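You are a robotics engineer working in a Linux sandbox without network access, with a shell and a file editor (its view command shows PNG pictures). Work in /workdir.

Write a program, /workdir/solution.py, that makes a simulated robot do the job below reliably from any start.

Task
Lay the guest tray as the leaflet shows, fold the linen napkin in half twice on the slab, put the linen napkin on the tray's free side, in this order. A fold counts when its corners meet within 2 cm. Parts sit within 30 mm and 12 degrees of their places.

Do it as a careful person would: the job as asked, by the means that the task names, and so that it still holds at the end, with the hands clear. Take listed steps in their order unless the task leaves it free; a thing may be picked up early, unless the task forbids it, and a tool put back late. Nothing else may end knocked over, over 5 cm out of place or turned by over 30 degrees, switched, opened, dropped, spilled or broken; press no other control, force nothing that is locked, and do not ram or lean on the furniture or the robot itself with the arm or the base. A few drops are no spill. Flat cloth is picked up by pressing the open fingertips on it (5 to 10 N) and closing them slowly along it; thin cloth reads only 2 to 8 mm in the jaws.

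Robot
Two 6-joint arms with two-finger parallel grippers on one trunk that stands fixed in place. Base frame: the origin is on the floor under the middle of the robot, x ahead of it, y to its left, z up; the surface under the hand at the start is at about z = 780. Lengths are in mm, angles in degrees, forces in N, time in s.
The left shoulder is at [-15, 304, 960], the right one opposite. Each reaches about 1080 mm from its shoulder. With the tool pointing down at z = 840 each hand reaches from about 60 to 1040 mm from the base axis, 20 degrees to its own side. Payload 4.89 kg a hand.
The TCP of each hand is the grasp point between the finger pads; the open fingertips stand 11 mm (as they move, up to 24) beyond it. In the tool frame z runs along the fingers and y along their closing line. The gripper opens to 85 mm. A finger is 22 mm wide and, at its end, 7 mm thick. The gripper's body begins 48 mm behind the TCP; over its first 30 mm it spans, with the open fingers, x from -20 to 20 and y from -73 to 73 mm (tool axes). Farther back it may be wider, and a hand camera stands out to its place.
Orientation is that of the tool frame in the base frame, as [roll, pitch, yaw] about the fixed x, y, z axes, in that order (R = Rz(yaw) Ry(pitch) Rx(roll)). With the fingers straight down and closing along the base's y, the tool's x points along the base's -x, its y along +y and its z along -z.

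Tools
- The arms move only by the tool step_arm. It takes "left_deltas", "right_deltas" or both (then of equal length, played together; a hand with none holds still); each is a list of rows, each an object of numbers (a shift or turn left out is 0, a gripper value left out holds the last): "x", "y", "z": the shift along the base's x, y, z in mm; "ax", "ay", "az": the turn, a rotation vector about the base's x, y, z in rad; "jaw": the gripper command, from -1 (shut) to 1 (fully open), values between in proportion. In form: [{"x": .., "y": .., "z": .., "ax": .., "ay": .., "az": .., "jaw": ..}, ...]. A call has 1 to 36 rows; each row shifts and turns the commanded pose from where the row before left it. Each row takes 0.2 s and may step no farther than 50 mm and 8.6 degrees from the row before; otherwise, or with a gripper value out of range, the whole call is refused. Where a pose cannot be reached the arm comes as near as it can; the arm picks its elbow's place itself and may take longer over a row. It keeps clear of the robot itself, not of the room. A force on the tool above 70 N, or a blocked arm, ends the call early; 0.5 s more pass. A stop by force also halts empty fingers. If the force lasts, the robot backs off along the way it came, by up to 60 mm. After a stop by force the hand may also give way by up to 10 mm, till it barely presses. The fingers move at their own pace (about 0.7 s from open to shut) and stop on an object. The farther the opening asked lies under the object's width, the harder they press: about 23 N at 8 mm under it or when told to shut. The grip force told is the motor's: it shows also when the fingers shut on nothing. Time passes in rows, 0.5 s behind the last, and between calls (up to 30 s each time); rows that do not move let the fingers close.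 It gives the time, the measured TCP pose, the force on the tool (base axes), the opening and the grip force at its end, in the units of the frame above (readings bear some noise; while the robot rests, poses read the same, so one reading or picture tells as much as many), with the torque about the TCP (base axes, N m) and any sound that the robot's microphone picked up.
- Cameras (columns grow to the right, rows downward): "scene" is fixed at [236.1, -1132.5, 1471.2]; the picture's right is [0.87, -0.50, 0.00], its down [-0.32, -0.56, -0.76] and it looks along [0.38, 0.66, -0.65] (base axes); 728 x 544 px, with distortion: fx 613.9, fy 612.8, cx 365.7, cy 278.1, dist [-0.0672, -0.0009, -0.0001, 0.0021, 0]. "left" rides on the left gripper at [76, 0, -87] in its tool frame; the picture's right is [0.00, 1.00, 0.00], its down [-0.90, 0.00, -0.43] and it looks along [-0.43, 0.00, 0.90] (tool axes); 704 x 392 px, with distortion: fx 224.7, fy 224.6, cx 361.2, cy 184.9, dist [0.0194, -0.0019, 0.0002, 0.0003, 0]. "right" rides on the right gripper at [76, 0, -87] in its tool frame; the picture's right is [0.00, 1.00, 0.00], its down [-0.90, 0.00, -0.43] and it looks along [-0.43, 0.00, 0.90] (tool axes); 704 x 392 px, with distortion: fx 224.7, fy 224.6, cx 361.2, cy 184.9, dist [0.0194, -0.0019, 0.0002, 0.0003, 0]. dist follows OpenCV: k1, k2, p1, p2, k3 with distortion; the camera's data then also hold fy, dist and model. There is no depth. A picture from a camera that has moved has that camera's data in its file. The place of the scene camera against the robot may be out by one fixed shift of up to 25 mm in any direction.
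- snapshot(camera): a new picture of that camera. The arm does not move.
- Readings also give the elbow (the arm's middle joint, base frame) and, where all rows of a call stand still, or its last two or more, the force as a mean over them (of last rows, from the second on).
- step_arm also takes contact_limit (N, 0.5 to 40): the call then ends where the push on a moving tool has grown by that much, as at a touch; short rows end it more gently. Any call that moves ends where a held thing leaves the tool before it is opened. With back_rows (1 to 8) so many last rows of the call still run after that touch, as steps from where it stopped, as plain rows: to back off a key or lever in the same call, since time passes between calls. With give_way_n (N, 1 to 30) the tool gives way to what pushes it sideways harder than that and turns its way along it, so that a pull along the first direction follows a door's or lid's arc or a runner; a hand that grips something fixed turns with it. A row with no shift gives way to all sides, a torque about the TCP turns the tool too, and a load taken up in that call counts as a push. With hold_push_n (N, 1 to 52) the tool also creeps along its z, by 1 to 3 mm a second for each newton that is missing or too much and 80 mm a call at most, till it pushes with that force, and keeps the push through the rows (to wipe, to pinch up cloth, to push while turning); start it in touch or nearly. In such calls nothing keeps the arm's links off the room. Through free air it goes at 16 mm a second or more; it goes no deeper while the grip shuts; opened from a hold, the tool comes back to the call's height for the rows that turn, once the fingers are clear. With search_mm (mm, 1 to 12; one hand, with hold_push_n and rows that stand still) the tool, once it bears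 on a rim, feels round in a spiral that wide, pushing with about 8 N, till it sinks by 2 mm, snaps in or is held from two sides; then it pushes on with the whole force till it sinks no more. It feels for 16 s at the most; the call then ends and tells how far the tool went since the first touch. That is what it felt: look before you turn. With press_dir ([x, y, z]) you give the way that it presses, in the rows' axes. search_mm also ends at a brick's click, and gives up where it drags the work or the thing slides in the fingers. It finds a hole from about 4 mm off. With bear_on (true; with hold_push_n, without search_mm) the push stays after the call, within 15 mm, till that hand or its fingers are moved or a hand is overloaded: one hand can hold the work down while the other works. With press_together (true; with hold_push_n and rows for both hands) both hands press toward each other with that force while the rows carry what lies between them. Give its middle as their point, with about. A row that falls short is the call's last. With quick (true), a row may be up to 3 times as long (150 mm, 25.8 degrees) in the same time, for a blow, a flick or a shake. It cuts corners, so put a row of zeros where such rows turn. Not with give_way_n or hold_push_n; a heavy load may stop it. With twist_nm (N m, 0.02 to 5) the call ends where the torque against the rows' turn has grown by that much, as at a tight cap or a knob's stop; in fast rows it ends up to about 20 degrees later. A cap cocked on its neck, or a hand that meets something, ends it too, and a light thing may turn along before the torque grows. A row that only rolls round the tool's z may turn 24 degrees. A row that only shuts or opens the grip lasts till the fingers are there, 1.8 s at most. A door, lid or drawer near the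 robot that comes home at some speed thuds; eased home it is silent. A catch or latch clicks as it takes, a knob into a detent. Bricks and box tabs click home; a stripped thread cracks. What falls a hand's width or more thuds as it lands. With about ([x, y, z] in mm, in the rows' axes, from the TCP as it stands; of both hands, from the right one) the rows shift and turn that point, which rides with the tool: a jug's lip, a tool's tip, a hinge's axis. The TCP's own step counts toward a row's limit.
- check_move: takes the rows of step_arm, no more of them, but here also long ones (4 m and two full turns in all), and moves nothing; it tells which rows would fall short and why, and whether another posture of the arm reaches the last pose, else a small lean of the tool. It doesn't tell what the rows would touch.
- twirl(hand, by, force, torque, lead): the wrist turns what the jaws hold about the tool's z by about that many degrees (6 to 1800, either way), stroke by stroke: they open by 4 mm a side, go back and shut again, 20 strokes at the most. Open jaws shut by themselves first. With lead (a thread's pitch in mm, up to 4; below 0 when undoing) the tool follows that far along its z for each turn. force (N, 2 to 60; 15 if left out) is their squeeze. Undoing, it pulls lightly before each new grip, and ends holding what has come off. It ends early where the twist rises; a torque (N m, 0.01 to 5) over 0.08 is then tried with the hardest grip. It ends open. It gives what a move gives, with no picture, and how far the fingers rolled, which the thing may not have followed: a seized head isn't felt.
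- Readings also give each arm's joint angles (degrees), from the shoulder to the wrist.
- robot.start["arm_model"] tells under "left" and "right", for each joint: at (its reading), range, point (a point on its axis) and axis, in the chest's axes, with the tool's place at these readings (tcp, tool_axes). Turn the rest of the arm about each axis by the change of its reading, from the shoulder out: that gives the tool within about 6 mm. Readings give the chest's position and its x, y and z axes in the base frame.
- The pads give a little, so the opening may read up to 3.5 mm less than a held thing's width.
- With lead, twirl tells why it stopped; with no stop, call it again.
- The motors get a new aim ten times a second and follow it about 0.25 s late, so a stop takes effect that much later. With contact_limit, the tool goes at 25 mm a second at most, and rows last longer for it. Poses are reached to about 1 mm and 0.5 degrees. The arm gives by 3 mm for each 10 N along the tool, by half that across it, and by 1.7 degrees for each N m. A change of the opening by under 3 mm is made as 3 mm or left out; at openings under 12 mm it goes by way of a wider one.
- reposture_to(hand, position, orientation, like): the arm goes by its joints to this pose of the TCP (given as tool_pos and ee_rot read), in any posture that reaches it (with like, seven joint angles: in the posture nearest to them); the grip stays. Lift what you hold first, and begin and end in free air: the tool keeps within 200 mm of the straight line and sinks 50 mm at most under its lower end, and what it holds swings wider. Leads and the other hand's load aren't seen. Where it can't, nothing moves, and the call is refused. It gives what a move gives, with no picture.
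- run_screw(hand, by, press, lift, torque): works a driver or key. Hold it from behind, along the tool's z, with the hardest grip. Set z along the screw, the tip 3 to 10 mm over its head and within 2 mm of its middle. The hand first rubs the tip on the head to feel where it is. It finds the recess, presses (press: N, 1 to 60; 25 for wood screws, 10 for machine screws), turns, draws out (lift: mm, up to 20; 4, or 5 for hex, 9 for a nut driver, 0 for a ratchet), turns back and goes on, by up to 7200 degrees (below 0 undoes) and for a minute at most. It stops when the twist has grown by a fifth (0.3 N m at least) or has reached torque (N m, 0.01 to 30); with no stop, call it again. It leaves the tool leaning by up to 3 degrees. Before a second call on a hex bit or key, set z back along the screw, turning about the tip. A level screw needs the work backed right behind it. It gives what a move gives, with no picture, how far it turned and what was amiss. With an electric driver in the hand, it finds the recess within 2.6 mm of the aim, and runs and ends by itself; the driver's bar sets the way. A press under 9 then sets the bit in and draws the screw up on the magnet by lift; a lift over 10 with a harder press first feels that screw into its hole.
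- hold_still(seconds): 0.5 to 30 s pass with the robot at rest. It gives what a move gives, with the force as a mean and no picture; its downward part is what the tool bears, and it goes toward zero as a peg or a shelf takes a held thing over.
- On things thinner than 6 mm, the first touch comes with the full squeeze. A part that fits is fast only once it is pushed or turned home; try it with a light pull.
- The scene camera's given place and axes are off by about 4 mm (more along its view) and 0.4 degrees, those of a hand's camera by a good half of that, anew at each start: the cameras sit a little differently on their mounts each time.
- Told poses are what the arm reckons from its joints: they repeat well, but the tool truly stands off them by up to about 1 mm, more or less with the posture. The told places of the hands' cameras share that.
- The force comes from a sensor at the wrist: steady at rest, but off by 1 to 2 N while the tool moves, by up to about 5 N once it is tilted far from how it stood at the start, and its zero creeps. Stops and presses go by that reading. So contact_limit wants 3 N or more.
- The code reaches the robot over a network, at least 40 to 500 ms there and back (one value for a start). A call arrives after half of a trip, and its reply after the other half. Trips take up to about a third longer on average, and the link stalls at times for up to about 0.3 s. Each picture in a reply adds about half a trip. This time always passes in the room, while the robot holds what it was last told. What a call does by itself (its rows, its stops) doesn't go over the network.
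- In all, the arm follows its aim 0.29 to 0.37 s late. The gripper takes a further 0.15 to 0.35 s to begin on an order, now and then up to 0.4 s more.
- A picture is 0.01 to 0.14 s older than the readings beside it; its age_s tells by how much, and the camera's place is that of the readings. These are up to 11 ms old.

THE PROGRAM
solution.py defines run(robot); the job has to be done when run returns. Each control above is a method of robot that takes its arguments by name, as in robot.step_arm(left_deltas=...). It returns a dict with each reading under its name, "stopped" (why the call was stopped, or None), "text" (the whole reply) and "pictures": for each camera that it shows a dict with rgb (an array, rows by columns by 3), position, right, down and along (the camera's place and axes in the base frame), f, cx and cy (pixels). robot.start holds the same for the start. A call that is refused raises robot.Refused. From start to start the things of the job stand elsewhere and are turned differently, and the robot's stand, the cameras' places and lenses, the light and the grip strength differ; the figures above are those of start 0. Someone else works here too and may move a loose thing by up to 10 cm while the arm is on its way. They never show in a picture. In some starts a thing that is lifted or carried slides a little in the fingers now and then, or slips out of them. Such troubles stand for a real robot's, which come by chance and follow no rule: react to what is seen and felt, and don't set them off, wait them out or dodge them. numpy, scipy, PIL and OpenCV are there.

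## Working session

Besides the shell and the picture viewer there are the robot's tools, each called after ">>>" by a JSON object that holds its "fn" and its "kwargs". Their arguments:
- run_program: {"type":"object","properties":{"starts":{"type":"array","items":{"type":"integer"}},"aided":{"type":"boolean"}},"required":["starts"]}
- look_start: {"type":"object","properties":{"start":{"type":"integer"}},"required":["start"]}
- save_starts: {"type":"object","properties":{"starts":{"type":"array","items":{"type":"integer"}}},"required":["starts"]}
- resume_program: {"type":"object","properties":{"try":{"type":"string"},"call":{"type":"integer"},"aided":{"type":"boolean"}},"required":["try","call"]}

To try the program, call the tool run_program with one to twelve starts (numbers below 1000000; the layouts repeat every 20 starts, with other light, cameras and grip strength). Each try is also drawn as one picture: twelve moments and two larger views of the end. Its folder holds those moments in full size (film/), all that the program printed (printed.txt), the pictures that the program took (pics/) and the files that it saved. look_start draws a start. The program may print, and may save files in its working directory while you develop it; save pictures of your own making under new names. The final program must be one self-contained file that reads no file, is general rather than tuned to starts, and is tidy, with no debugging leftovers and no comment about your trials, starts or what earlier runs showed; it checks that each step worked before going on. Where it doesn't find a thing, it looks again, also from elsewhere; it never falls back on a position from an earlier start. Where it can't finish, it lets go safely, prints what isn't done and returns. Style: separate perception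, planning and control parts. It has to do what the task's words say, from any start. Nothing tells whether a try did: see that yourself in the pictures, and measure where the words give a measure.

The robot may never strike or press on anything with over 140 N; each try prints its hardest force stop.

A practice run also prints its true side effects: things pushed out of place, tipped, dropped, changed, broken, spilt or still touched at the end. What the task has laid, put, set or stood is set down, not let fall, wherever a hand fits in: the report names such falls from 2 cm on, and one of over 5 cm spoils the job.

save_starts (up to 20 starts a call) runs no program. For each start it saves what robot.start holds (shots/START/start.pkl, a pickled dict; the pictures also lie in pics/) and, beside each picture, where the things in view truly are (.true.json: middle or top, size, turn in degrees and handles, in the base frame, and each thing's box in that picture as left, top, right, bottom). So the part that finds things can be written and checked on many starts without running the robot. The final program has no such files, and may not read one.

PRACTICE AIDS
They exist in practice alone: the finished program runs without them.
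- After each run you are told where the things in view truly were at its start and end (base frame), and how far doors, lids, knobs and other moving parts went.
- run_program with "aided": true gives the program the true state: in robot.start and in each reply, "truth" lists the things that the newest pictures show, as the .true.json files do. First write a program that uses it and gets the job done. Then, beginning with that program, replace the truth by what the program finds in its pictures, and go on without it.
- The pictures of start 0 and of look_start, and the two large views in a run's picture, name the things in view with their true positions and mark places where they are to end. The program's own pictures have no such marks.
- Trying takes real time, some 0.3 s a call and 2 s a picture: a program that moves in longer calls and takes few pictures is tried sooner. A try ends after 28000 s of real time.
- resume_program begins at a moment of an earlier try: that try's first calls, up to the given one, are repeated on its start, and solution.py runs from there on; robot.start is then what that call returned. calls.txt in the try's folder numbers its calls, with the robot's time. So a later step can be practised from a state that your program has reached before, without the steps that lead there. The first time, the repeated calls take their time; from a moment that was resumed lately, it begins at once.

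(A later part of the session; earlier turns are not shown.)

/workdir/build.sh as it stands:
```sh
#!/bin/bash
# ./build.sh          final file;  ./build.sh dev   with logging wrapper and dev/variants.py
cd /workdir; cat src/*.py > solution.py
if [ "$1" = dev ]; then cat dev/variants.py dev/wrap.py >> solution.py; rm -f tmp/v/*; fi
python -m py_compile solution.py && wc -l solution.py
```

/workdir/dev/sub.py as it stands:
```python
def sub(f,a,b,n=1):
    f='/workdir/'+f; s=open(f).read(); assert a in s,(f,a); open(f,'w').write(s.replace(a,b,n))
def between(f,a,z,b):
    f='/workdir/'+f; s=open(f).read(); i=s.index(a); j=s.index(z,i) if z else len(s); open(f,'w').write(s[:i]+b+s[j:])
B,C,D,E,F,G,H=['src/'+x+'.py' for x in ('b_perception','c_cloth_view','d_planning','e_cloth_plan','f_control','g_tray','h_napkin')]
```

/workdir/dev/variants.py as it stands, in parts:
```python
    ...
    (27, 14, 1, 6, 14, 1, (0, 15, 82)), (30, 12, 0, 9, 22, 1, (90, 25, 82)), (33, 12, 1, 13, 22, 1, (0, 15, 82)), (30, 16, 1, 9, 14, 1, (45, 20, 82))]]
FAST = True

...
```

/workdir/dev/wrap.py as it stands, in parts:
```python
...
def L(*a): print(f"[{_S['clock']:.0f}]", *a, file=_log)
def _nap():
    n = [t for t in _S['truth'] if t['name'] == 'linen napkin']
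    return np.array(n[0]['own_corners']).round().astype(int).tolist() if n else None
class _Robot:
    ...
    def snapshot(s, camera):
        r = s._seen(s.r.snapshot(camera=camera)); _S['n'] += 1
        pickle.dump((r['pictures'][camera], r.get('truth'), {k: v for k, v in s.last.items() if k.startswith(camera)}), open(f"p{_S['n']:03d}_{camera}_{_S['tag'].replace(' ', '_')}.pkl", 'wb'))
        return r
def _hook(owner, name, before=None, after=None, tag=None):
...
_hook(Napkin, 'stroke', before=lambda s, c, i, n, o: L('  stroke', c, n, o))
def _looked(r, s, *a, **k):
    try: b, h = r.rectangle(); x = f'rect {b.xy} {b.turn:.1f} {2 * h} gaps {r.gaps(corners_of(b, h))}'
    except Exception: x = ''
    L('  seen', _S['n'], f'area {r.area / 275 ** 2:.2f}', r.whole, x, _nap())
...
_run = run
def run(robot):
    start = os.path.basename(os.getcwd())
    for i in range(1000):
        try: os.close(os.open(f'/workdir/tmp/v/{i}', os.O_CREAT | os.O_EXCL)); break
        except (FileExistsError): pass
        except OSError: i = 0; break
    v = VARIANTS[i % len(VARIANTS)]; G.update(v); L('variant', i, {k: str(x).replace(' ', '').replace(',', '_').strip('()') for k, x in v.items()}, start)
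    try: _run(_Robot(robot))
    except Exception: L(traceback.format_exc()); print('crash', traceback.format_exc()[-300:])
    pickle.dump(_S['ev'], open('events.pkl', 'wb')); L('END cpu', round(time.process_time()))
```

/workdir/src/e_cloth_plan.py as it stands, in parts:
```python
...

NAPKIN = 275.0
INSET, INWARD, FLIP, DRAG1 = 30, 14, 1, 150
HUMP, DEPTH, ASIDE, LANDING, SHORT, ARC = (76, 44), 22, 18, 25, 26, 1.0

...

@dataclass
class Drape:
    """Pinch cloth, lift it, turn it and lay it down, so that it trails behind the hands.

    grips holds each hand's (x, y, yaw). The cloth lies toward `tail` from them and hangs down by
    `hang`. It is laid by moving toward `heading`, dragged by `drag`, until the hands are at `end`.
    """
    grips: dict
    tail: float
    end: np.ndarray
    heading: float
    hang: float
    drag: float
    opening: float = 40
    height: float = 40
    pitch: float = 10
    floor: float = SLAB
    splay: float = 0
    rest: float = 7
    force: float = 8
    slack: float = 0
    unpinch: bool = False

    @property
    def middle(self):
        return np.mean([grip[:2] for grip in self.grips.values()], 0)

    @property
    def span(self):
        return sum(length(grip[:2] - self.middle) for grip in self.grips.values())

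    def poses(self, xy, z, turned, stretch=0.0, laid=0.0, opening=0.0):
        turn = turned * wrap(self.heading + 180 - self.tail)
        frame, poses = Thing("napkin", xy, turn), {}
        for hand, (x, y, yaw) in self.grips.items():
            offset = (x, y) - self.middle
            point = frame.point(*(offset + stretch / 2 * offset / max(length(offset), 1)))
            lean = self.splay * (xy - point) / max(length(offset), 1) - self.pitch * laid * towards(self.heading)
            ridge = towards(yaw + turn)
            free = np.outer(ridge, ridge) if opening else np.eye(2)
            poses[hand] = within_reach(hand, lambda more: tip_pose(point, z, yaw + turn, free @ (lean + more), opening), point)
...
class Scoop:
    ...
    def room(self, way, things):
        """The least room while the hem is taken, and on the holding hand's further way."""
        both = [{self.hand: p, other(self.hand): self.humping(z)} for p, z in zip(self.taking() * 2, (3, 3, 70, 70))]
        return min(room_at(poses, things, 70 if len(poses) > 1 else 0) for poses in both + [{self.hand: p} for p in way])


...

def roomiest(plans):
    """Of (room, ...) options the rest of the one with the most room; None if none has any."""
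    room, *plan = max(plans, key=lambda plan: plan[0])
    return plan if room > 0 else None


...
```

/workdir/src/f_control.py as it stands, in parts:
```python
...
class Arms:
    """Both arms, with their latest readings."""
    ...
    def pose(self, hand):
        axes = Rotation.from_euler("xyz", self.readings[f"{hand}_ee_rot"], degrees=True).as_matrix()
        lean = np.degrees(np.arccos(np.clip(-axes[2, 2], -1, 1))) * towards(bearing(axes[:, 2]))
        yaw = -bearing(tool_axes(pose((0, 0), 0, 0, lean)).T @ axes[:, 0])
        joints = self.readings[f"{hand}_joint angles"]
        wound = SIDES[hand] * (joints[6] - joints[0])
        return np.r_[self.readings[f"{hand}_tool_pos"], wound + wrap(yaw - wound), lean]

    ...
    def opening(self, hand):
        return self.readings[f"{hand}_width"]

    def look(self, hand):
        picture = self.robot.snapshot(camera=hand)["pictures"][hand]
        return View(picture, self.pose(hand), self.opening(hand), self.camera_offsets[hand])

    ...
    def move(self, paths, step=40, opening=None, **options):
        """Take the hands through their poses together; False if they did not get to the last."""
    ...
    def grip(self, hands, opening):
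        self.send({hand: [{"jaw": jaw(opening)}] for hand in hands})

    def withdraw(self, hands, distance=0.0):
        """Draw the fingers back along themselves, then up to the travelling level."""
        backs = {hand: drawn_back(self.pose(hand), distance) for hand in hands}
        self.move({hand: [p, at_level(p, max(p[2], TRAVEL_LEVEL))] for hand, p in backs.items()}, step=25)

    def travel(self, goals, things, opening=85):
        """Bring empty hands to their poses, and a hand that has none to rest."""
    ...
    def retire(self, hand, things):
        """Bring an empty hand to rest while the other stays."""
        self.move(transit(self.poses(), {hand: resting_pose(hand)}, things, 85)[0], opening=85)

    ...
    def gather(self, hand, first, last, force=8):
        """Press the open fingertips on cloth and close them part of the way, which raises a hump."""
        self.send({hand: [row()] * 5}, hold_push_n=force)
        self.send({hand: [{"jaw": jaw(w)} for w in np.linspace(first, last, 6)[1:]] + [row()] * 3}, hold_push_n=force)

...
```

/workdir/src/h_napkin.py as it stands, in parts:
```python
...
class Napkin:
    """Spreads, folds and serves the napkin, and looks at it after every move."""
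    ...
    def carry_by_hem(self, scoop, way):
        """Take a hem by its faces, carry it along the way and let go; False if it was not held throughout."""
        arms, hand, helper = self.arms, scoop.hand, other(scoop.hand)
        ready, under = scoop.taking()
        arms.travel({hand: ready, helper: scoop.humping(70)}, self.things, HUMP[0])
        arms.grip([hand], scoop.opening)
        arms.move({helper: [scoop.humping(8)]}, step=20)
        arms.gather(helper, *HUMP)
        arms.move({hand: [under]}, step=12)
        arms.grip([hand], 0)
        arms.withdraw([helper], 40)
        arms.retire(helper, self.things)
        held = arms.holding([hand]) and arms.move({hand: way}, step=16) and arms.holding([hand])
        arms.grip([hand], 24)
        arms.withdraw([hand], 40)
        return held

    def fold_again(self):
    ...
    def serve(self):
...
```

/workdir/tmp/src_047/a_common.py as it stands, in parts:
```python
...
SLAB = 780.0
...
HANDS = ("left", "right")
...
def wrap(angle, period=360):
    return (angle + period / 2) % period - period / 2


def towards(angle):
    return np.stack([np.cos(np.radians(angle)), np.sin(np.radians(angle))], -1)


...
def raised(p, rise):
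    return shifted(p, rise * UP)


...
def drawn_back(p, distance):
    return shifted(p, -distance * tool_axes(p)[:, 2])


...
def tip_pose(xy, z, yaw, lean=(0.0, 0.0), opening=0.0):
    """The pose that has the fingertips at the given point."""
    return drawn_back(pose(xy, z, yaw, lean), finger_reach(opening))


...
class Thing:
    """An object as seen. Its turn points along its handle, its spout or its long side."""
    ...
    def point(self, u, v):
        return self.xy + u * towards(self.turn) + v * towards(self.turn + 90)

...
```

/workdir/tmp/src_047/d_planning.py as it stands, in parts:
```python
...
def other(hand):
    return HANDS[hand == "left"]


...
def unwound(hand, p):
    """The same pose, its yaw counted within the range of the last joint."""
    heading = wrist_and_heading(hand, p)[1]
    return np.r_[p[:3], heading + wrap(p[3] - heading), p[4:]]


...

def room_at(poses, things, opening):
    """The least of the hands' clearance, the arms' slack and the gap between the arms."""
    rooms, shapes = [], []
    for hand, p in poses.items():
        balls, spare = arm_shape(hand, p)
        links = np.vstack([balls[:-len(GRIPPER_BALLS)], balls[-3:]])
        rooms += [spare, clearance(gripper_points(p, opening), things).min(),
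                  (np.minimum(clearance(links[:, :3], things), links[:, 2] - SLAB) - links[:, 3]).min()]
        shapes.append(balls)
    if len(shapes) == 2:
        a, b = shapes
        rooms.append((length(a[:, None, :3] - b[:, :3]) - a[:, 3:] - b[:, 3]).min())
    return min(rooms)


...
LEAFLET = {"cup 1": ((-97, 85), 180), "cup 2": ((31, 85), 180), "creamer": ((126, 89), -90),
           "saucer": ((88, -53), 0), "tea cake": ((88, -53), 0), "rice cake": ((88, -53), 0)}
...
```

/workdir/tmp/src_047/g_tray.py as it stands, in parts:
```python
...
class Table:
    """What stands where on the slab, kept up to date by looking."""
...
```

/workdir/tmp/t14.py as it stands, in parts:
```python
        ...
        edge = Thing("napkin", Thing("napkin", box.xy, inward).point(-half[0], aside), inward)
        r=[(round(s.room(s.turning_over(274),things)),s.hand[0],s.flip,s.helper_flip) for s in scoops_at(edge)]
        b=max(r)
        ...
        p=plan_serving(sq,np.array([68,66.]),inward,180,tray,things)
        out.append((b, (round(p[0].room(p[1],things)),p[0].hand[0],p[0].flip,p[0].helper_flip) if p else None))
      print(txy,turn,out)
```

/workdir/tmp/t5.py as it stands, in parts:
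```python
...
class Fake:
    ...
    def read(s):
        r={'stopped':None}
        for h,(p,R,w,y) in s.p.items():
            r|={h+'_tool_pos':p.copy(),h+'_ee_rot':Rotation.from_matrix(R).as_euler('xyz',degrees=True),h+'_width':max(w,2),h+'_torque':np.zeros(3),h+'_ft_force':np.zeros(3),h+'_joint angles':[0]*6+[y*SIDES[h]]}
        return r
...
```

```bash
cd /workdir && cut -c1-220 runs/047_start62/log.txt | head -70; sed -n 78,90p runs/047_start62/calls.txt; cat dev/pt.py
```

```text
[0] variant 8 {'INSET': '27', 'INWARD': '14', 'FLIP': '1', 'FORCE2': '6', 'EDGE2': '14', 'OFFSET2': '1', 'CARRY': '0_15_82'} 047_start62
[4] leaflet [ 771.9 -257.4] -96 s0.65 err [-6.5  2.2] -1 tilt 0
[14] calibrated left [-1.3 -1.9 -0. ] [396.1  28.7] -94 s1.00 err [ 1.1 -0.3] 0 tilt 0
[25] calibrated right [3.  1.9 0. ] [395.1  28.5] -94 s1.00 err [ 0.1 -0.5] 0 tilt 0
[28] tray True [ 432.9 -346.8] -91 s0.67 err [-4.1  0.2] -1 tilt 0
[28] carry cup 1
[28]   plan left [515.2 -22.2 845.  -89.    7.    0.1] [ 539.8 -287.8  848.    29.1   -3.4    6.1] 22
[33]   pre [556.7 -20.2] -29 s0.66 err [-0.5  1.2] 0 tilt 0 moved 1.3
[36]     guarded True [[-0.2, -0.5, -0.6]] [27.9]
[45]     guarded True [[0.9, -0.2, -0.3]] [6.1]
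[47]     guarded False [[-0.2, 0.3, 10.4]] [6.1]
[55] examine cup 1 True [ 518.6 -252.3] 91 s0.93 err [-0.7  0.2] 0 tilt 0
[55] LAID cup 1 [-95.8  84.2] -178
[58] tray True [ 433.5 -346.8] -91 s0.64 err [-3.5  0.2] -1 tilt 0
[58] carry saucer
[58]   plan left [400.7 108.5 809.9  -4.   -3.5 -49.9] [ 385.1 -354.2  812.9   -4.    -3.5  -49.9] 20
[62]   pre [395.2  27.9] -94 s0.75 err [ 0.2 -1.1] 0 tilt 0 moved 0.7
[66]     guarded True [[-0.2, -0.8, -0.0]] [22.5]
[74]     guarded True [[0.8, -0.3, -0.0]] [6.3]
[76]     guarded False [[0.5, 0.2, 15.2]] [6.3]
[85] examine saucer True [ 380.4 -430.8] 0 s0.86 err [-0.6  0.2] -87 tilt 0
[85] LAID saucer [ 84.6 -52.1] 91
[88]   seen 12 area 0.25 True rect [ 347.6 -738.3] 55.2 [147.6 103.7] gaps [-9.8 13.1  6.1 15.4] [[367, -757, 781], [330, -845, 781], [382, -753, 801], [352, -623, 781]]
[88] DRAPE spread {'right': [353.0, -653.0, 2.0]} tail -88 end [445.  198.2] head 125 hang 345 room [20.  18.9]
[94]       push 5 [(40.7, 7.1)]
[100]       push 9 [(2.1, 2.1)]
[102]   pinch [2.1] [[367, -757, 781], [330, -845, 781], [389, -753, 802], [350, -639, 781]]
[118]   laid True [2.1] [[530, 61, 781], [594, -61, 781], [628, 72, 781], [434, 206, 795]]
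[121]       push 5 [(2.1, 8.1)]
[124]       push 11 [(50.4, 9.2)]
[126]     off 3.7 True {'right': [-1.2, -0.4, -3.5, 0.0, -0.5, 0.3]}
[126]   free [[529, 61, 781], [590, -54, 781], [628, 87, 781], [412, 243, 781]]
[131]   seen 13 area 0.51 True rect [513.7  96.8] 81.6 [185.3 153.8] gaps [-23.8  25.5 -20.2  30.5] [[529, 61, 781], [590, -54, 781], [628, 87, 781], [412, 243, 781]]
[131] DRAPE spread {'right': [571.0, -33.0, 37.0], 'left': [599.0, 93.0, -107.0]} tail 165 end [660.2 113.2] head 0 hang 238 room [19.8 16.9]
[140]       push 5 [(40.3, 8.4), (39.9, 9.0)]
[144]       push 9 [(1.7, 9.1), (2.1, 8.7)]
[145]   pinch [2.1, 1.7] [[528, 58, 781], [581, -40, 780], [607, 93, 780], [418, 239, 781]]
[158]     guarded False [[-1.9, 64.3, -0.4], [2.3, -65.3, 0.7]] [2.1, 1.7]
[164]   laid True [2.1, 1.7] [[429, -42, 785], [674, 6, 794], [663, 213, 793], [410, 230, 781]]
[167]       push 5 [(1.7, 7.1), (2.1, 8.7)]
[170]       push 11 [(50.0, 7.5), (50.8, 7.9)]
[172]     off 3.8 True {'right': [-0.4, -0.0, -3.8, 0.0, -0.1, -0.2], 'left': [-0.8, 0.1, -3.5, -0.0, 0.4, -0.0]}
[172]   free [[435, -48, 785], [709, -23, 781], [683, 246, 781], [411, 224, 781]]
[176]   seen 14 area 0.96 True rect [560.4  99.6] 95.1 [270.4 270. ] gaps [2.8 0.8 1.3 4.3] [[435, -48, 785], [709, -23, 781], [683, 246, 781], [411, 224, 781]]
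[176] DONE iron True [[435, -48, 785], [709, -23, 781], [683, 246, 781], [411, 224, 781]]
[176] DONE spread None [[435, -48, 785], [709, -23, 781], [683, 246, 781], [411, 224, 781]]
[180]   seen 15 area 0.96 True rect [560.7 100. ] 95.1 [269.8 269.3] gaps [2.7 0.3 1.6 3.9] [[435, -48, 785], [709, -23, 781], [683, 246, 781], [411, 224, 781]]
[186]   seen 16 area 0.96 True rect [560.3 100.7] 95.0 [270.1 269.4] gaps [ 2.4 -0.3  2.2  4.8] [[435, -48, 785], [709, -23, 781], [683, 246, 781], [411, 224, 781]]
[186] DRAPE fold_once {'left': [551.0, 217.0, -85.0], 'right': [572.0, -16.0, -85.0]} tail 365 end [539.5 113.2] head 180 hang 116 room [20. 17.]
[194]       push 5 [(40.3, 8.3), (39.9, 7.0)]
[200]       push 9 [(2.1, 7.7), (2.1, 6.9)]
[201]   pinch [2.1, 2.1] [[454, -48, 785], [695, -23, 781], [669, 247, 781], [427, 226, 781]]
[211]   laid True [2.1, 1.7] [[663, -24, 781], [664, -22, 783], [664, 248, 782], [663, 252, 781]]
[214]   free [[663, -24, 781], [664, -22, 783], [664, 248, 782], [663, 252, 781]]
[219]   seen 17 area 0.49 True rect [596.6 113. ] 90.2 [272.4 135.1] gaps [-0.2  0.4  2.6  3.2] [[663, -24, 781], [664, -22, 783], [664, 248, 782], [663, 252, 781]]
[219] DONE fold_once True [[663, -24, 781], [664, -22, 783], [664, 248, 782], [663, 252, 781]]
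[223]   seen 18 area 0.49 True rect [596.8 114.1] 90.1 [272.6 134.8] gaps [-0.5  0.5  1.5  4.3] [[663, -24, 781], [664, -22, 783], [664, 248, 782], [663, 252, 781]]
[229]   seen 19 area 0.49 True rect [596.2 114.2] 90.2 [271.9 134.9] gaps [-0.  -0.4  2.7  2.5] [[663, -24, 781], [664, -22, 783], [664, 248, 782], [663, 252, 781]]
[229] DRAPE fold_again {'left': [543.0, 115.0, 0.0], 'right': [650.0, 115.0, 180.0]} tail 90 end [540.  113.2] head 180 hang 95 room [20.  1.]
[239]       push 5 [(82.7, 4.9), (82.7, 6.0)]
[247]       push 15 [(3.6, 8.1), (3.6, 6.8)]
[248]   pinch [3.6, 3.6] [[660, 8, 781], [662, 17, 783], [663, 207, 782], [662, 212, 781]]
[258]   laid True [4.0, 3.1] [[640, 57, 782], [622, 47, 781], [633, 44, 783], [637, 45, 781]]
[261]   free [[639, 56, 782], [620, 46, 781], [632, 45, 782], [637, 46, 781]]
[266]   seen 20 area 0.21 True rect [580.7 115.5] 88.6 [136.7 118.5] gaps [8.4 4.4 3.1 1.7] [[639, 56, 782], [620, 46, 781], [632, 45, 782], [637, 46, 781]]
[268] DONE fold_again True [[639, 56, 782], [620, 46, 781], [632, 45, 782], [637, 46, 781]]
[268] DRAPE serve {'right': [591.0, 105.0, -46.0]} tail 134 end [ 397. -272.] head -46 hang 72 room [20.  19.2]
[277]       push 5 [(83.2, 9.9)]
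[283]       push 15 [(4.4, 8.6)]
[284]   pinch [4.4] [[623, 54, 802], [627, 59, 791], [628, 56, 803], [630, 60, 804]]
78 202.5 s step_arm
79 206.5 s step_arm
80 210.7 s step_arm
81 212.2 s step_arm
82 214.0 s step_arm
83 219.4 s step_arm
84 219.5 s snapshot
85 223.0 s step_arm
86 223.1 s snapshot
87 229.0 s step_arm
88 229.2 s snapshot
89 236.1 s step_arm
90 237.6 s step_arm
import pickle,glob,time,sys
exec(open('/workdir/src/a_common.py').read()+open('/workdir/src/b_perception.py').read()+open('/workdir/src/c_cloth_view.py').read())
np.set_printoptions(precision=1,suppress=True,linewidth=220)
NAME={'tray':'guest tray','cup':'teacup','creamer':'creamer','saucer':'tea saucer','tea cake':'wrapped tea cake','rice cake':'wrapped rice cake','leaflet':'leaflet'}
def load(f):
    p,T,r=pickle.load(open(f,'rb'))[:3]; h='left' if 'left_tool_pos' in r else 'right'
    R=Rotation.from_euler('xyz',r[h+'_ee_rot'],degrees=True).as_matrix(); z=R[:,2]
    lean=np.degrees(np.arccos(np.clip(-z[2],-1,1)))*z[:2]/max(length(z[:2]),1e-9)
    yaw=-bearing((tool_axes(pose((0,0),0,0,lean)).T@R)[:,0])
    return View(p,np.r_[r[h+'_tool_pos'],yaw,lean],r[h+'_width']),T
def truth(T,kind):
    out=[]
    for t in T:
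        if t['name']!=NAME[kind]: continue
        c=np.array(t['centre'][:2]); y=t['yaw']
        if kind=='cup': c=c-13.5*towards(y)
        if kind=='creamer': y-=90
        if kind=='leaflet': c=c-96*towards(y+90)
        out.append(Thing(kind,c,y,t['foot_top_z'][0]))
    return out
def err(f,ts):
    if not ts: return f'{f.xy} ? s{f.score:.2f}'
    t=min(ts,key=lambda t:length(t.xy-f.xy)); a=wrap(f.turn-t.turn,360 if f.kind in('cup','creamer') else 180)
    return f'({f.xy[0]-t.xy[0]:.0f},{f.xy[1]-t.xy[1]:.0f}|{a:.0f})s{f.score:.2f}'
def draw(v,c,H,sc,sil=None,T=None,text='',marks=()):
    g=np.arange(-H,H,sc); X=at_height(c+np.stack(np.meshgrid(-g,-g,indexing='ij'),-1),782.)
    im=np.ascontiguousarray(cv2.remap(v.picture['rgb'],v.pixels(X),None,cv2.INTER_CUBIC)[:,:,::-1])
    px=lambda p:(int((c[1]+H-p[1])/sc),int((c[0]+H-p[0])/sc))
    if sil is not None:
        for p in sil.border[::3]: cv2.circle(im,px(p),0,(255,80,0))
        for t in sil.tips(): cv2.line(im,px(t.xy),px(t.xy+12*towards(t.inward)),(0,255,255))
    for t in T or []:
        for i,k in enumerate(t.get('own_corners',[]) if t['name']=='linen napkin' else []):
            cv2.circle(im,px(k),3,(0,0,255),1); cv2.putText(im,f'{i}:{int(k[2]-780)}',px(k),0,0.35,(255,0,255))
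    for m in marks: cv2.drawMarker(im,px(m),(255,255,255),cv2.MARKER_CROSS,8)
    cv2.putText(im,text,(3,12),0,0.4,(0,255,255)); return im
def sheet(ims,cols,f='/workdir/tmp/a.png'):
    while len(ims)%cols: ims.append(ims[0]*0)
    cv2.imwrite(f,np.vstack([np.hstack(ims[i:i+cols]) for i in range(0,len(ims),cols)]))
```

View /workdir/start0/pics/000_scene.png

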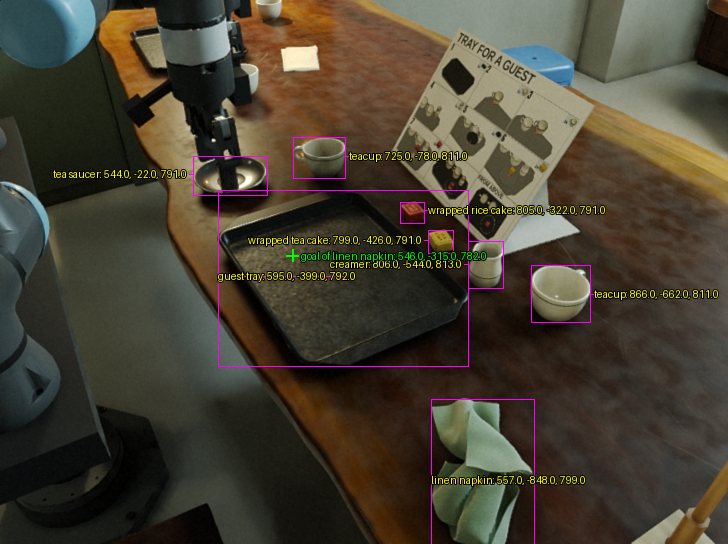

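```bash
cd /workdir && python - <<'EOF'
exec(open('dev/sub.py').read())
s=open('dev/variants.py').read()
i=s.index('FAST = True')
open('dev/variants.py','w').write('''VARIANTS = [dict()]
RESUME, SNAP = 'fold_again', True
'''+s[i:]+'''

def _resume(robot):
    arms = Arms(robot); table = Table(arms)
    tray = Thing('tray', np.array([437., -347.]), -90)
    table.known = {'tray': tray, 'surroundings': replace(tray, kind='surroundings', xy=tray.xy + (0, 40)), 'leaflet': Thing('leaflet', np.array([778., -259.]), -95)}
    for n, (uv, t) in dict(LEAFLET).items(): table.known[n] = Thing(n.rstrip(' 12'), tray.point(*uv), -90 + t, 783)
    arms.camera_offsets = {'left': np.array([-1.3, -1.9, 0]), 'right': np.array([3, 1.9, 0])}
    napkin = Napkin(arms, table); napkin.last = Drape({}, 0, None, 180, 0, 0)
    if RESUME == 'fold_again':
        napkin.look(np.array([596., 113.])); napkin.fold_again()
    else:
        napkin.crease, napkin.hems = 180, -90; napkin.look(np.array([596., 45.]))
    napkin.serve()
''')
sub('dev/wrap.py',"    try: _run(_Robot(robot))","    try: (_resume if RESUME else _run)(_Robot(robot))")
sub('dev/wrap.py',"def _looked(",'''def _step(name):
    def after(r, s, *a, **k):
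        if not _S.get('scoop'): return
        L('   ', name, {h: (s.pose(h).round().astype(int).tolist(), s.opening(h), np.round(s.readings[h + '_ft_force']).tolist()) for h in _S['scoop'][:1 + (name == 'gather')]}, _nap())
        if SNAP and name != 'travel':
            _S['k'] = _S.get('k', 0) + 1
            for h in _S['scoop'][:1 + (SNAP > 1)]:
                cv2.imwrite(f"s{_S['k']:02d}_{h}_{name}.jpg", s.robot.r.snapshot(camera=h)['pictures'][h]['rgb'][:, :, ::-1])
    return after
for _n in ('move', 'grip', 'gather'): _hook(Arms, _n, after=_step(_n))
def _scooping(s, sc, way, *a):
    _S['scoop'] = [sc.hand, other(sc.hand)]; L('SCOOP', sc, 'room', round(sc.room(way, s.things)))
_hook(Napkin, 'carry_by_hem', before=_scooping, after=lambda r, *a: (_S.pop('scoop'), L('  free', r, _nap())))
def _looked(''')
EOF
./build.sh dev
```

```text
1542 solution.py
```

```bash
cd /workdir && python - <<'EOF'
exec(open('dev/sub.py').read())
sub('dev/wrap.py',"def _scooping(",'''_move = Arms.move
def _piecewise(s, paths, *a, **k):
    n = len(next(iter(paths.values())))
    if not (SNAP and _S.get('scoop') and n > 5): return _move(s, paths, *a, **k)
    return all(_move(s, {h: p[i:i + 2] for h, p in paths.items()}, *a, **k) for i in range(0, n, 2))
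Arms.move = _piecewise
def _scooping(''')
EOF
./build.sh dev
```

```text
1548 solution.py
```

>>> {"fn": "resume_program", "kwargs": {"try": "047_start62", "call": 83, "aided": true}}

```text
start 62: the program ran to its end; ended at 329 s after 76 calls; force stops 0; side effects: none; picture: runs/048_start62/film.png
truly, at the start (base frame, mm): guest tray middle [437.0, -347.0, 792.0], turned -90.0 degrees; teacup middle [696.0, -632.0, 811.0], turned -34.0 degrees; teacup middle [569.0, -28.0, 811.0], turned -29.0 degrees; creamer middle [690.0, -482.0, 813.0], turned -109.0 degrees; tea saucer middle [395.0, 29.0, 791.0], turned -94.0 degrees; wrapped tea cake middle [663.0, -391.0, 791.0], turned -94.0 degrees; wrapped rice cake middle [654.0, -300.0, 791.0], turned -98.0 degrees; linen napkin middle [330.0, -763.0, 796.0], its own corners [[367.0, -757.0, 781.0], [330.0, -845.0, 781.0], [382.0, -753.0, 801.0], [352.0, -623.0, 781.0]], 27% lying open; slab top [770.0, -250.0, 780.0], turned -90.0 degrees; tray's free side top [390.0, -262.0, 782.0], turned -90.0 degrees; tower post middle [530.0, -990.0, 894.0], turned -90.0 degrees
truly, at the end (base frame, mm): guest tray middle [437.0, -347.0, 792.0], turned -90.0 degrees; teacup middle [696.0, -632.0, 811.0], turned -34.0 degrees; teacup middle [519.0, -239.0, 814.0], turned 91.0 degrees; creamer middle [690.0, -482.0, 813.0], turned -109.0 degrees; tea saucer middle [381.0, -431.0, 794.0], turned -93.0 degrees; wrapped tea cake middle [663.0, -391.0, 791.0], turned -94.0 degrees; wrapped rice cake middle [654.0, -300.0, 791.0], turned -98.0 degrees; linen napkin middle [616.0, 69.0, 786.0], its own corners [[673.0, -18.0, 781.0], [673.0, -16.0, 786.0], [672.0, -8.0, 799.0], [708.0, 176.0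, 781.0]], 33% lying open; slab top [770.0, -250.0, 780.0], turned -90.0 degrees; tray's free side top [390.0, -262.0, 782.0], turned -90.0 degrees
```

```bash
cd /workdir; cut -c1-250 runs/048_start62/log.txt; ls runs/048_start62; cat > dev/shots.py <<'EOF'
# python dev/shots.py run cols scale first last [hand]
import sys,glob,cv2,numpy as np
fs=[f for f in sorted(glob.glob(f'/workdir/runs/{sys.argv[1]}/s[0-9]*.jpg')) if int(sys.argv[4])<=int(f.split('/')[-1][1:3])<=int(sys.argv[5]) and (len(sys.argv)<7 or sys.argv[6] in f)]
sc=float(sys.argv[3]); ims=[]
for f in fs:
    im=cv2.resize(cv2.imread(f)[60:392,150:570],None,fx=sc,fy=sc,interpolation=cv2.INTER_CUBIC); cv2.putText(im,f.split('/')[-1][:-4],(3,14),0,0.5,(0,255,255)); ims.append(im)
c=int(sys.argv[2])
while len(ims)%c: ims.append(ims[0]*0)
cv2.imwrite('/workdir/tmp/a.png',np.vstack([np.hstack(ims[i:i+c]) for i in range(0,len(ims),c)]))
EOF
python dev/shots.py 048_start62 4 0.9 2 13
```

```text
[0] variant 0 {} 048_start62
[221]   seen 1 area 0.48 True rect [596.4 113.4] 90.1 [272.1 134.8] gaps [-0.3 -0.   1.8  4.3] [[663, -24, 781], [664, -22, 783], [664, 248, 782], [663, 252, 781]]
[224]   seen 2 area 0.49 True rect [597.2 114. ] 90.3 [271.8 135. ] gaps [-0.5 -0.   2.2  4. ] [[663, -24, 781], [664, -22, 783], [664, 248, 782], [663, 252, 781]]
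[230]   seen 3 area 0.49 True rect [596.4 114.1] 90.3 [271.8 134.9] gaps [-0.7 -0.4  2.8  2.5] [[663, -24, 781], [664, -22, 783], [664, 248, 782], [663, 252, 781]]
[230] SCOOP Scoop(hand='left', edge=Thing(kind='napkin', xy=array([614.1, 250.1]), turn=np.float64(270.2816671764132), foot=780.0, score=1.0), flip=0, helper_flip=180, opening=44) room 12
[236]     move {'left': ([613, 286, 862, 0, 0, -45], 76.4, [2.0, -2.0, -0.0])} [[663, -24, 781], [664, -22, 783], [664, 248, 782], [663, 252, 781]]
[238]     grip {'left': ([614, 286, 861, 0, 0, -45], 44.3, [2.0, -2.0, -1.0])} [[663, -24, 781], [664, -22, 783], [664, 248, 782], [663, 252, 781]]
[239]     move {'left': ([614, 286, 861, 0, 0, -45], 44.3, [2.0, -2.0, -1.0])} [[663, -24, 781], [664, -22, 783], [664, 248, 782], [663, 252, 781]]
[241]       push 5 [(76.9, 7.9)]
[245]       push 8 [(44.1, 8.3)]
[245]     gather {'left': ([614, 286, 861, 0, 0, -45], 44.3, [2.0, -2.0, -1.0]), 'right': ([616, 173, 805, 90, 0, 10], 44.1, [2.0, -0.0, 8.0])} [[665, -21, 781], [665, -18, 783], [668, 240, 781], [667, 243, 781]]
[247]     move {'left': ([614, 244, 819, 0, 0, -45], 44.3, [2.0, -2.0, 0.0])} [[665, -21, 781], [665, -18, 783], [670, 234, 781], [668, 241, 781]]
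[249]     grip {'left': ([614, 244, 819, 0, 0, -45], 1.7, [2.0, -2.0, 0.0])} [[665, -21, 781], [665, -18, 782], [662, 240, 784], [668, 242, 781]]
[250] STOPPED stopped in row 3 (right hand): the held thing left the tool; the commanded pose is now the measured one
[250]     off 55.2 False {'right': [-1.6, -1.1, -55.2, -0.1, -0.3, 0.3]}
[250]     move {'left': ([614, 244, 819, 0, 0, -45], 1.7, [2.0, -2.0, 0.0])} [[664, -21, 781], [665, -19, 783], [662, 240, 784], [671, 245, 781]]
[256]     move {'left': ([614, 244, 819, 0, 0, -45], 1.7, [2.0, -2.0, -1.0])} [[664, -21, 781], [665, -19, 783], [662, 240, 784], [671, 245, 781]]
[258]     move {'left': ([614, 172, 890, 0, 0, -28], 1.7, [1.0, -1.0, -0.0])} [[664, -21, 781], [665, -19, 783], [664, 181, 860], [671, 246, 781]]
[261]     move {'left': ([615, 60, 892, 0, 0, 10], 1.7, [1.0, 1.0, 1.0])} [[664, -22, 781], [664, -20, 783], [666, 82, 875], [682, 208, 781]]
[263]     move {'left': ([615, -2, 832, 0, 0, 25], 1.7, [0.0, 2.0, 1.0])} [[664, -22, 781], [664, -20, 783], [667, 22, 822], [701, 181, 781]]
[265]     move {'left': ([616, -5, 812, 0, 0, 25], 1.7, [0.0, 2.0, 3.0])} [[665, -22, 781], [665, -21, 784], [664, 20, 807], [700, 181, 781]]
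[266]     grip {'left': ([616, -5, 812, 0, -1, 25], 23.5, [0.0, 2.0, 1.0])} [[665, -22, 781], [666, -21, 787], [664, -13, 799], [701, 181, 781]]
[268]     move {'left': ([616, -22, 900, 0, 0, 25], 23.5, [1.0, 1.0, 1.0])} [[665, -22, 781], [666, -21, 785], [662, -11, 803], [701, 181, 781]]
[268]   free True [[665, -22, 781], [666, -21, 785], [662, -11, 803], [701, 181, 781]]
[271]   seen 4 area 0.33 True rect [606.8  69.3] 87.8 [180.6 127.3] gaps [ 35.4  -1.9   3.7 -14.2] [[665, -22, 781], [666, -21, 785], [662, -11, 803], [701, 181, 781]]
[274] DONE fold_again True [[665, -22, 781], [666, -21, 785], [662, -11, 803], [701, 181, 781]]
[274] SCOOP Scoop(hand='right', edge=Thing(kind='napkin', xy=array([621.4, -21.6]), turn=np.float64(447.8287206601118), foot=780.0, score=1.0), flip=180, helper_flip=180, opening=44) room 12
[279]     move {'right': ([620, -56, 862, -2, 2, 45], 76.0, [-0.0, 0.0, -0.0])} [[665, -22, 781], [666, -21, 785], [662, -11, 803], [701, 181, 781]]
[280]     grip {'right': ([620, -56, 862, -2, 2, 45], 44.1, [-0.0, 1.0, -1.0])} [[665, -22, 781], [666, -21, 785], [662, -11, 803], [701, 181, 781]]
[282]     move {'right': ([620, -56, 862, -2, 2, 45], 44.1, [-0.0, 1.0, -1.0])} [[665, -22, 781], [666, -21, 785], [662, -10, 804], [700, 181, 781]]
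[284]       push 5 [(76.9, 6.8)]
[288]       push 8 [(44.1, 8.6)]
[288]     gather {'right': ([620, -56, 862, -2, 2, 45], 44.1, [-1.0, 1.0, -0.0]), 'left': ([625, 56, 805, -92, 0, -10], 44.1, [-1.0, -2.0, 9.0])} [[670, -17, 781], [671, -15, 784], [673, -9, 785], [711, 172, 781]]
[289]     move {'right': ([621, -15, 819, -2, 2, 45], 44.1, [0.0, -0.0, 1.0])} [[671, -16, 781], [671, -14, 785], [673, -7, 790], [711, 172, 781]]
[292]     grip {'right': ([621, -16, 818, -2, 2, 45], 0.0, [-0.0, -0.0, 0.0])} [[671, -16, 781], [671, -14, 786], [673, 2, 796], [711, 172, 781]]
[293] STOPPED stopped in row 3 (left hand): the held thing left the tool; the commanded pose is now the measured one
[293]     off 49.4 False {'left': [-0.4, 0.5, -49.4, -0.0, 0.0, 0.0]}
[293]     move {'right': ([621, -16, 818, -2, 2, 45], 0.0, [0.0, -0.0, 0.0])} [[673, -17, 781], [673, -16, 786], [673, 9, 805], [708, 176, 781]]
[297]     move {'right': ([621, -16, 818, -2, 2, 45], 0.0, [-0.0, 1.0, 1.0])} [[673, -17, 781], [673, -16, 786], [672, 11, 806], [708, 176, 781]]
[299]     grip {'right': ([621, -16, 818, -2, 2, 45], 23.9, [-0.0, 1.0, 0.0])} [[673, -18, 781], [673, -16, 786], [672, -8, 799], [708, 176, 781]]
[301]     move {'right': ([620, -44, 900, -2, 2, 45], 23.9, [0.0, 0.0, 0.0])} [[673, -18, 781], [673, -16, 786], [672, -8, 799], [708, 176, 781]]
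[301]   free False [[673, -18, 781], [673, -16, 786], [672, -8, 799], [708, 176, 781]]
[306] search napkin
[312] search napkin
[329]   seen 13 area 0.31 True rect [610.7  62. ] 79.3 [162.8 104.9] gaps [19.3 -4.7  4.9 -6.8] [[673, -18, 781], [673, -16, 786], [672, -8, 799], [708, 176, 781]]
[329] DONE serve False [[673, -18, 781], [673, -16, 786], [672, -8, 799], [708, 176, 781]]
[329] END cpu 2
calls.txt
events.pkl
film
film.png
log.txt
p001_left_.pkl
p002_left_fold_again.pkl
p003_left_fold_again.pkl
p004_left_fold_again.pkl
p005_left_close_fold_again.pkl
p006_right_serve.pkl
p007_right_search.pkl
p008_left_serve.pkl
p009_left_search.pkl
p010_right_search.pkl
p011_right_search.pkl
p012_right_search.pkl
p013_left_serve.pkl
pics
printed.txt
s01_left_move.jpg
s02_left_grip.jpg
s03_left_move.jpg
s04_left_gather.jpg
s05_left_move.jpg
s06_left_grip.jpg
s07_left_move.jpg
s08_left_move.jpg
s09_left_move.jpg
s10_left_move.jpg
s11_left_move.jpg
s12_left_move.jpg
s13_left_grip.jpg
s14_left_move.jpg
s15_right_move.jpg
s16_right_grip.jpg
s17_right_move.jpg
s18_right_gather.jpg
s19_right_move.jpg
s20_right_grip.jpg
s21_right_move.jpg
s22_right_move.jpg
s23_right_grip.jpg
s24_right_move.jpg
solution.py
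```

View /workdir/tmp/a.png

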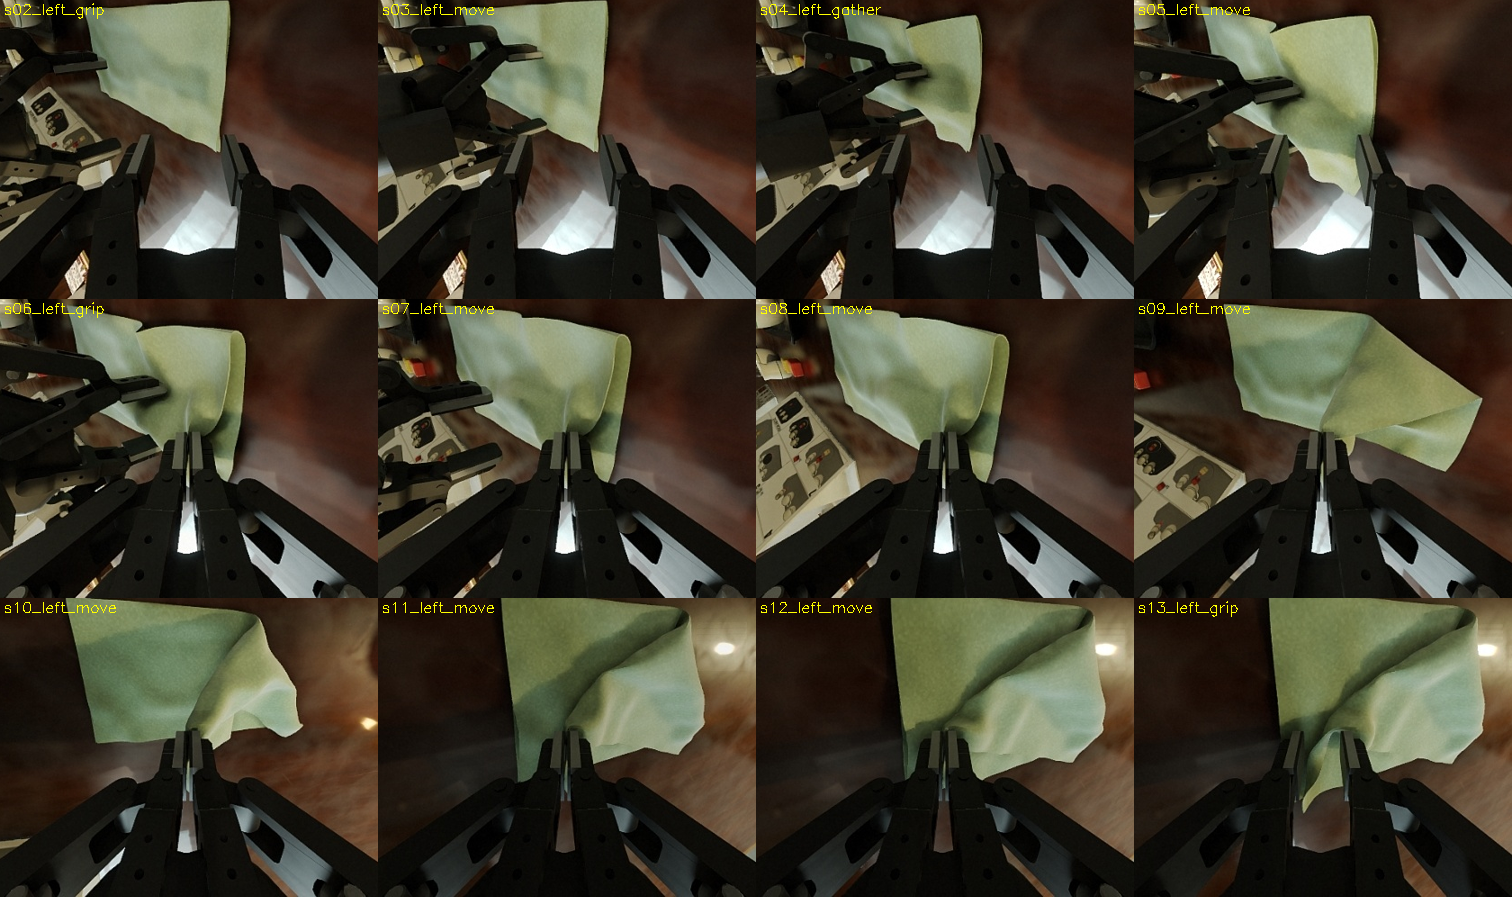

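```bash
cd /workdir && python - <<'EOF'
import cv2,numpy as np,glob
ims=[]
for n in (3,4,5,6,18,19):
    f=glob.glob(f'runs/048_start62/s{n:02d}*')[0]; im=cv2.imread(f)[50:270,250:480]
    ims.append(cv2.resize(im,None,fx=2.2,fy=2.2,interpolation=cv2.INTER_CUBIC))
cv2.imwrite('tmp/a.png',np.vstack([np.hstack(ims[:3]),np.hstack(ims[3:])]))
EOF
```

```text
(no output)
```

View /workdir/tmp/a.png

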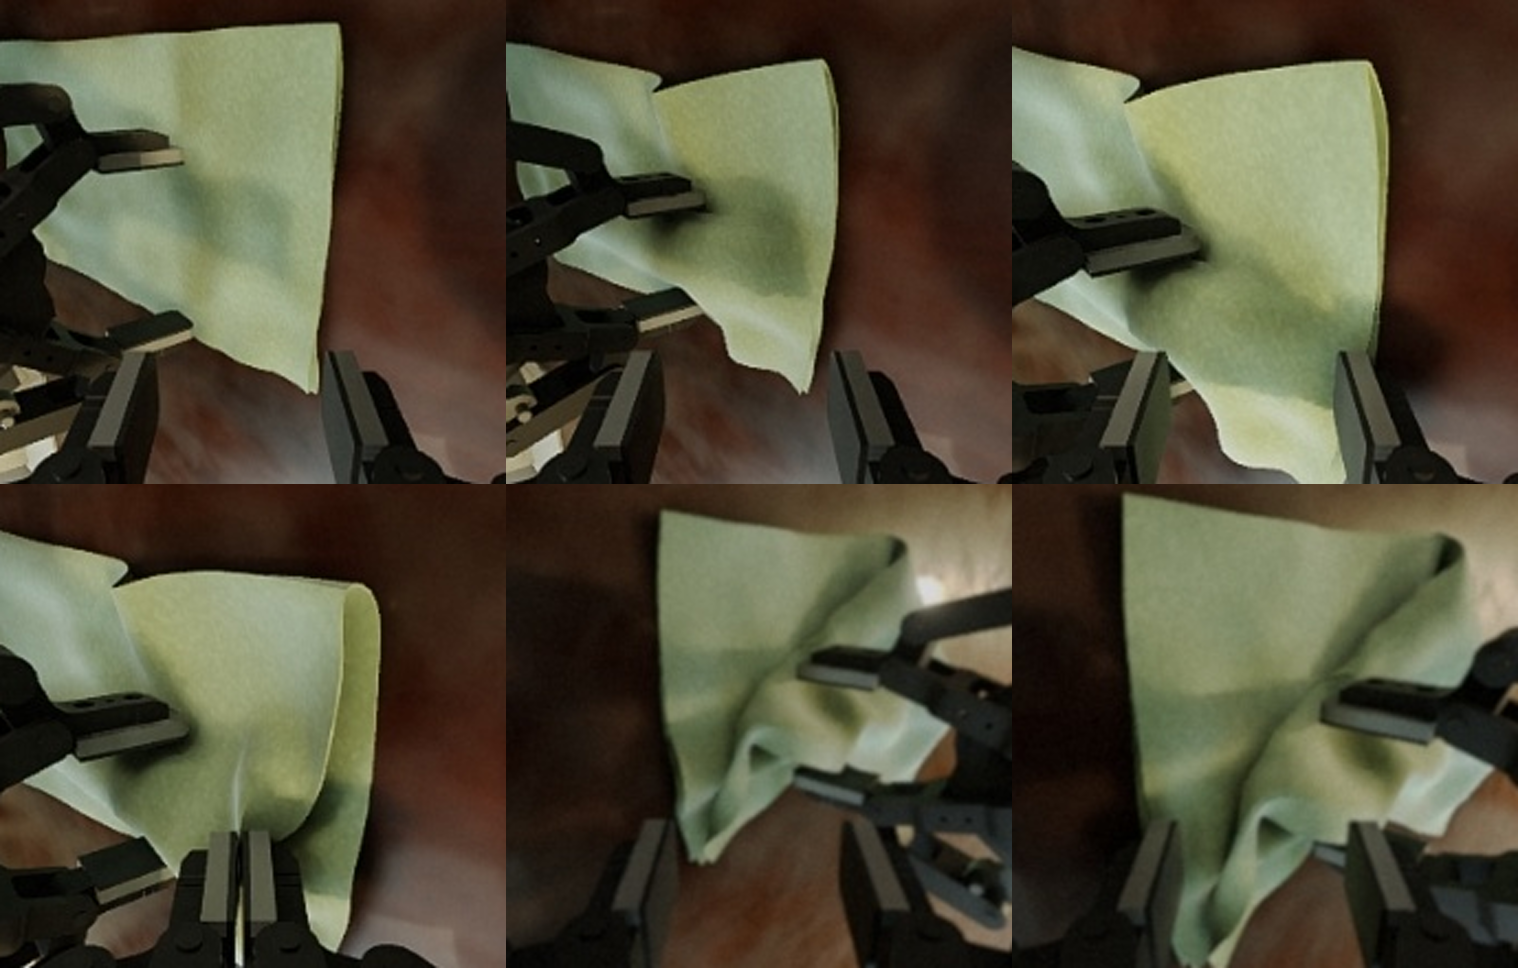

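```bash
cd /workdir && python - <<'EOF'
exec(open('dev/sub.py').read())
sub(E,"HUMP, DEPTH, ASIDE, LANDING, SHORT, ARC = (76, 44), 22, 18, 25, 26, 1.0","HUMP, DEPTH, ASIDE, LANDING, SHORT, PITCH = (82, 58), 30, 10, 45, 28, 58")
between(E,"@dataclass\nclass Scoop","def roomiest",'''@dataclass
class Scoop:
    """Take a hem by its faces: one hand pushes up a hump in it, and the other slides a finger under that.

    The edge lies on the hem and points into the cloth; the flip turns the hand the other way round.
    """
    hand: str
    edge: Thing
    flip: float
    opening: float = 30

    @property
    def yaw(self):
        return unwound(self.hand, pose(self.edge.xy, SLAB, self.edge.turn + 90 + self.flip))[3]

    def holding(self, depth, z, pitch, opening=0.0):
        return tip_pose(self.edge.point(depth, 0), SLAB + z, self.yaw, pitch * towards(self.edge.turn), opening)

    def taking(self):
        return [self.holding(depth, z, PITCH, self.opening) for depth, z in ((-30, 45), (-12, 23), (DEPTH, 22))]

    def humping(self, z):
        point = self.edge.point(16 + max(z - 10, 0) / 2, 0)
        return unwound(other(self.hand), tip_pose(point, SLAB + z, self.edge.turn + 180, -26 * towards(self.edge.turn), HUMP[0]))

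    def turning_over(self, far):
        """The arc that lays the held hem on the far one."""
        radius = far / 2 - SHORT
        return [self.holding(far / 2 + radius * along, radius * up, pitch) for along, up, pitch in (
            (-0.8, 0.5, 50), (-0.45, 0.8, 30), (0, 0.94, 5), (0.45, 0.82, -0.45 * LANDING),
            (0.78, 0.55, -0.85 * LANDING), (0.94, 0.32, -LANDING), (1, 0.15, -LANDING))]

    def room(self, way, things):
        """The least room while the hem is taken, and on the holding hand's further way."""
        rooms = [room_at({self.hand: p, other(self.hand): self.humping(z)}, things, self.opening, True)
                 for p, z in zip(self.taking(), (70, 8, 8))]
        return min(rooms + [room_at({self.hand: p}, things, 0) for p in way])


def scoops_at(edge):
    return [Scoop(hand, edge, flip) for hand in HANDS for flip in (0, 180)]


''')
sub(D,'''def room_at(poses, things, opening):
    """The least of the hands' clearance, the arms' slack and the gap between the arms."""''','''def room_at(poses, things, opening, interlaced=False):
    """The least of the hands' clearance, the arms' slack and the gap between the arms.

    The gap between interlaced grippers is left to the caller.
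    """''')
sub(D,"        shapes.append(balls)","        shapes.append(links if interlaced else balls)")
between(H,"        ready, under = scoop.taking()","        held = arms.holding([hand]) and","""        ready, *under = scoop.taking()
        arms.travel({hand: drawn_back(ready, 40), helper: scoop.humping(70)}, self.things, HUMP[0])
        arms.grip([hand], scoop.opening)
        arms.move({hand: [ready], helper: [scoop.humping(12)]}, step=20)
        arms.gather(helper, *HUMP)
        arms.move({hand: under}, step=12)
        arms.grip([hand], 0)
        arms.move({helper: [raised(arms.pose(helper), 4)]}, opening=HUMP[1] + 8)
        arms.withdraw([helper], 90)
        arms.retire(helper, self.things)
""")
sub(E,"    return plan if room > 0 else None","    return plan if room > ROOM else None")
sub(E,"NAPKIN = 275.0","NAPKIN = 275.0\nROOM = 0")
sub('dev/variants.py',"VARIANTS = [dict()]","VARIANTS = [dict(ROOM=-30)]")
EOF
sed -i 's/,s.helper_flip//; s/,p\[0\].helper_flip//' tmp/t14.py; sed -i 's/^import sys/ROOM=-99/' tmp/t14.py; python tmp/t14.py | grep ' 90 '
```

```text
(400, -210) 90 [((-34, 'l', 0), (-11, 'r', 0)), ((-34, 'l', 0), (0, 'r', 0)), ((-24, 'l', 0), (-12, 'r', 0)), ((-24, 'l', 0), (4, 'r', 180)), ((-24, 'l', 0), (8, 'r', 180))]
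(500, -210) 90 [((-34, 'l', 0), (-11, 'r', 0)), ((-34, 'l', 0), (-11, 'r', 0)), ((-24, 'l', 0), (-20, 'r', 0)), ((-24, 'l', 0), (-20, 'r', 0)), ((-24, 'l', 0), (-20, 'r', 0))]
(603, -210) 90 [((-34, 'l', 0), (-11, 'r', 180)), ((-34, 'l', 0), (-11, 'r', 180)), ((-24, 'l', 0), (-16, 'r', 180)), ((-24, 'l', 0), (-20, 'r', 0)), ((-24, 'l', 0), (-20, 'r', 0))]
(603, -409) 90 [((-34, 'l', 0), (-11, 'r', 180)), ((-34, 'l', 0), (-11, 'r', 180)), ((-25, 'l', 0), (-16, 'r', 180)), ((-41, 'l', 0), (-20, 'r', 180)), ((-63, 'l', 0), (-20, 'r', 180))]
(400, -410) 90 [((-34, 'l', 0), (-11, 'r', 180)), ((-34, 'l', 0), (9, 'r', 180)), ((-24, 'l', 0), (-12, 'r', 180)), ((-24, 'l', 0), (4, 'r', 180)), ((-24, 'l', 0), (12, 'r', 180))]
(445, -347) 90 [((-34, 'l', 0), (-11, 'r', 180)), ((-34, 'l', 0), (-11, 'r', 180)), ((-24, 'l', 0), (-20, 'r', 180)), ((-24, 'l', 0), (-12, 'r', 180)), ((-24, 'l', 0), (-1, 'r', 180))]
```

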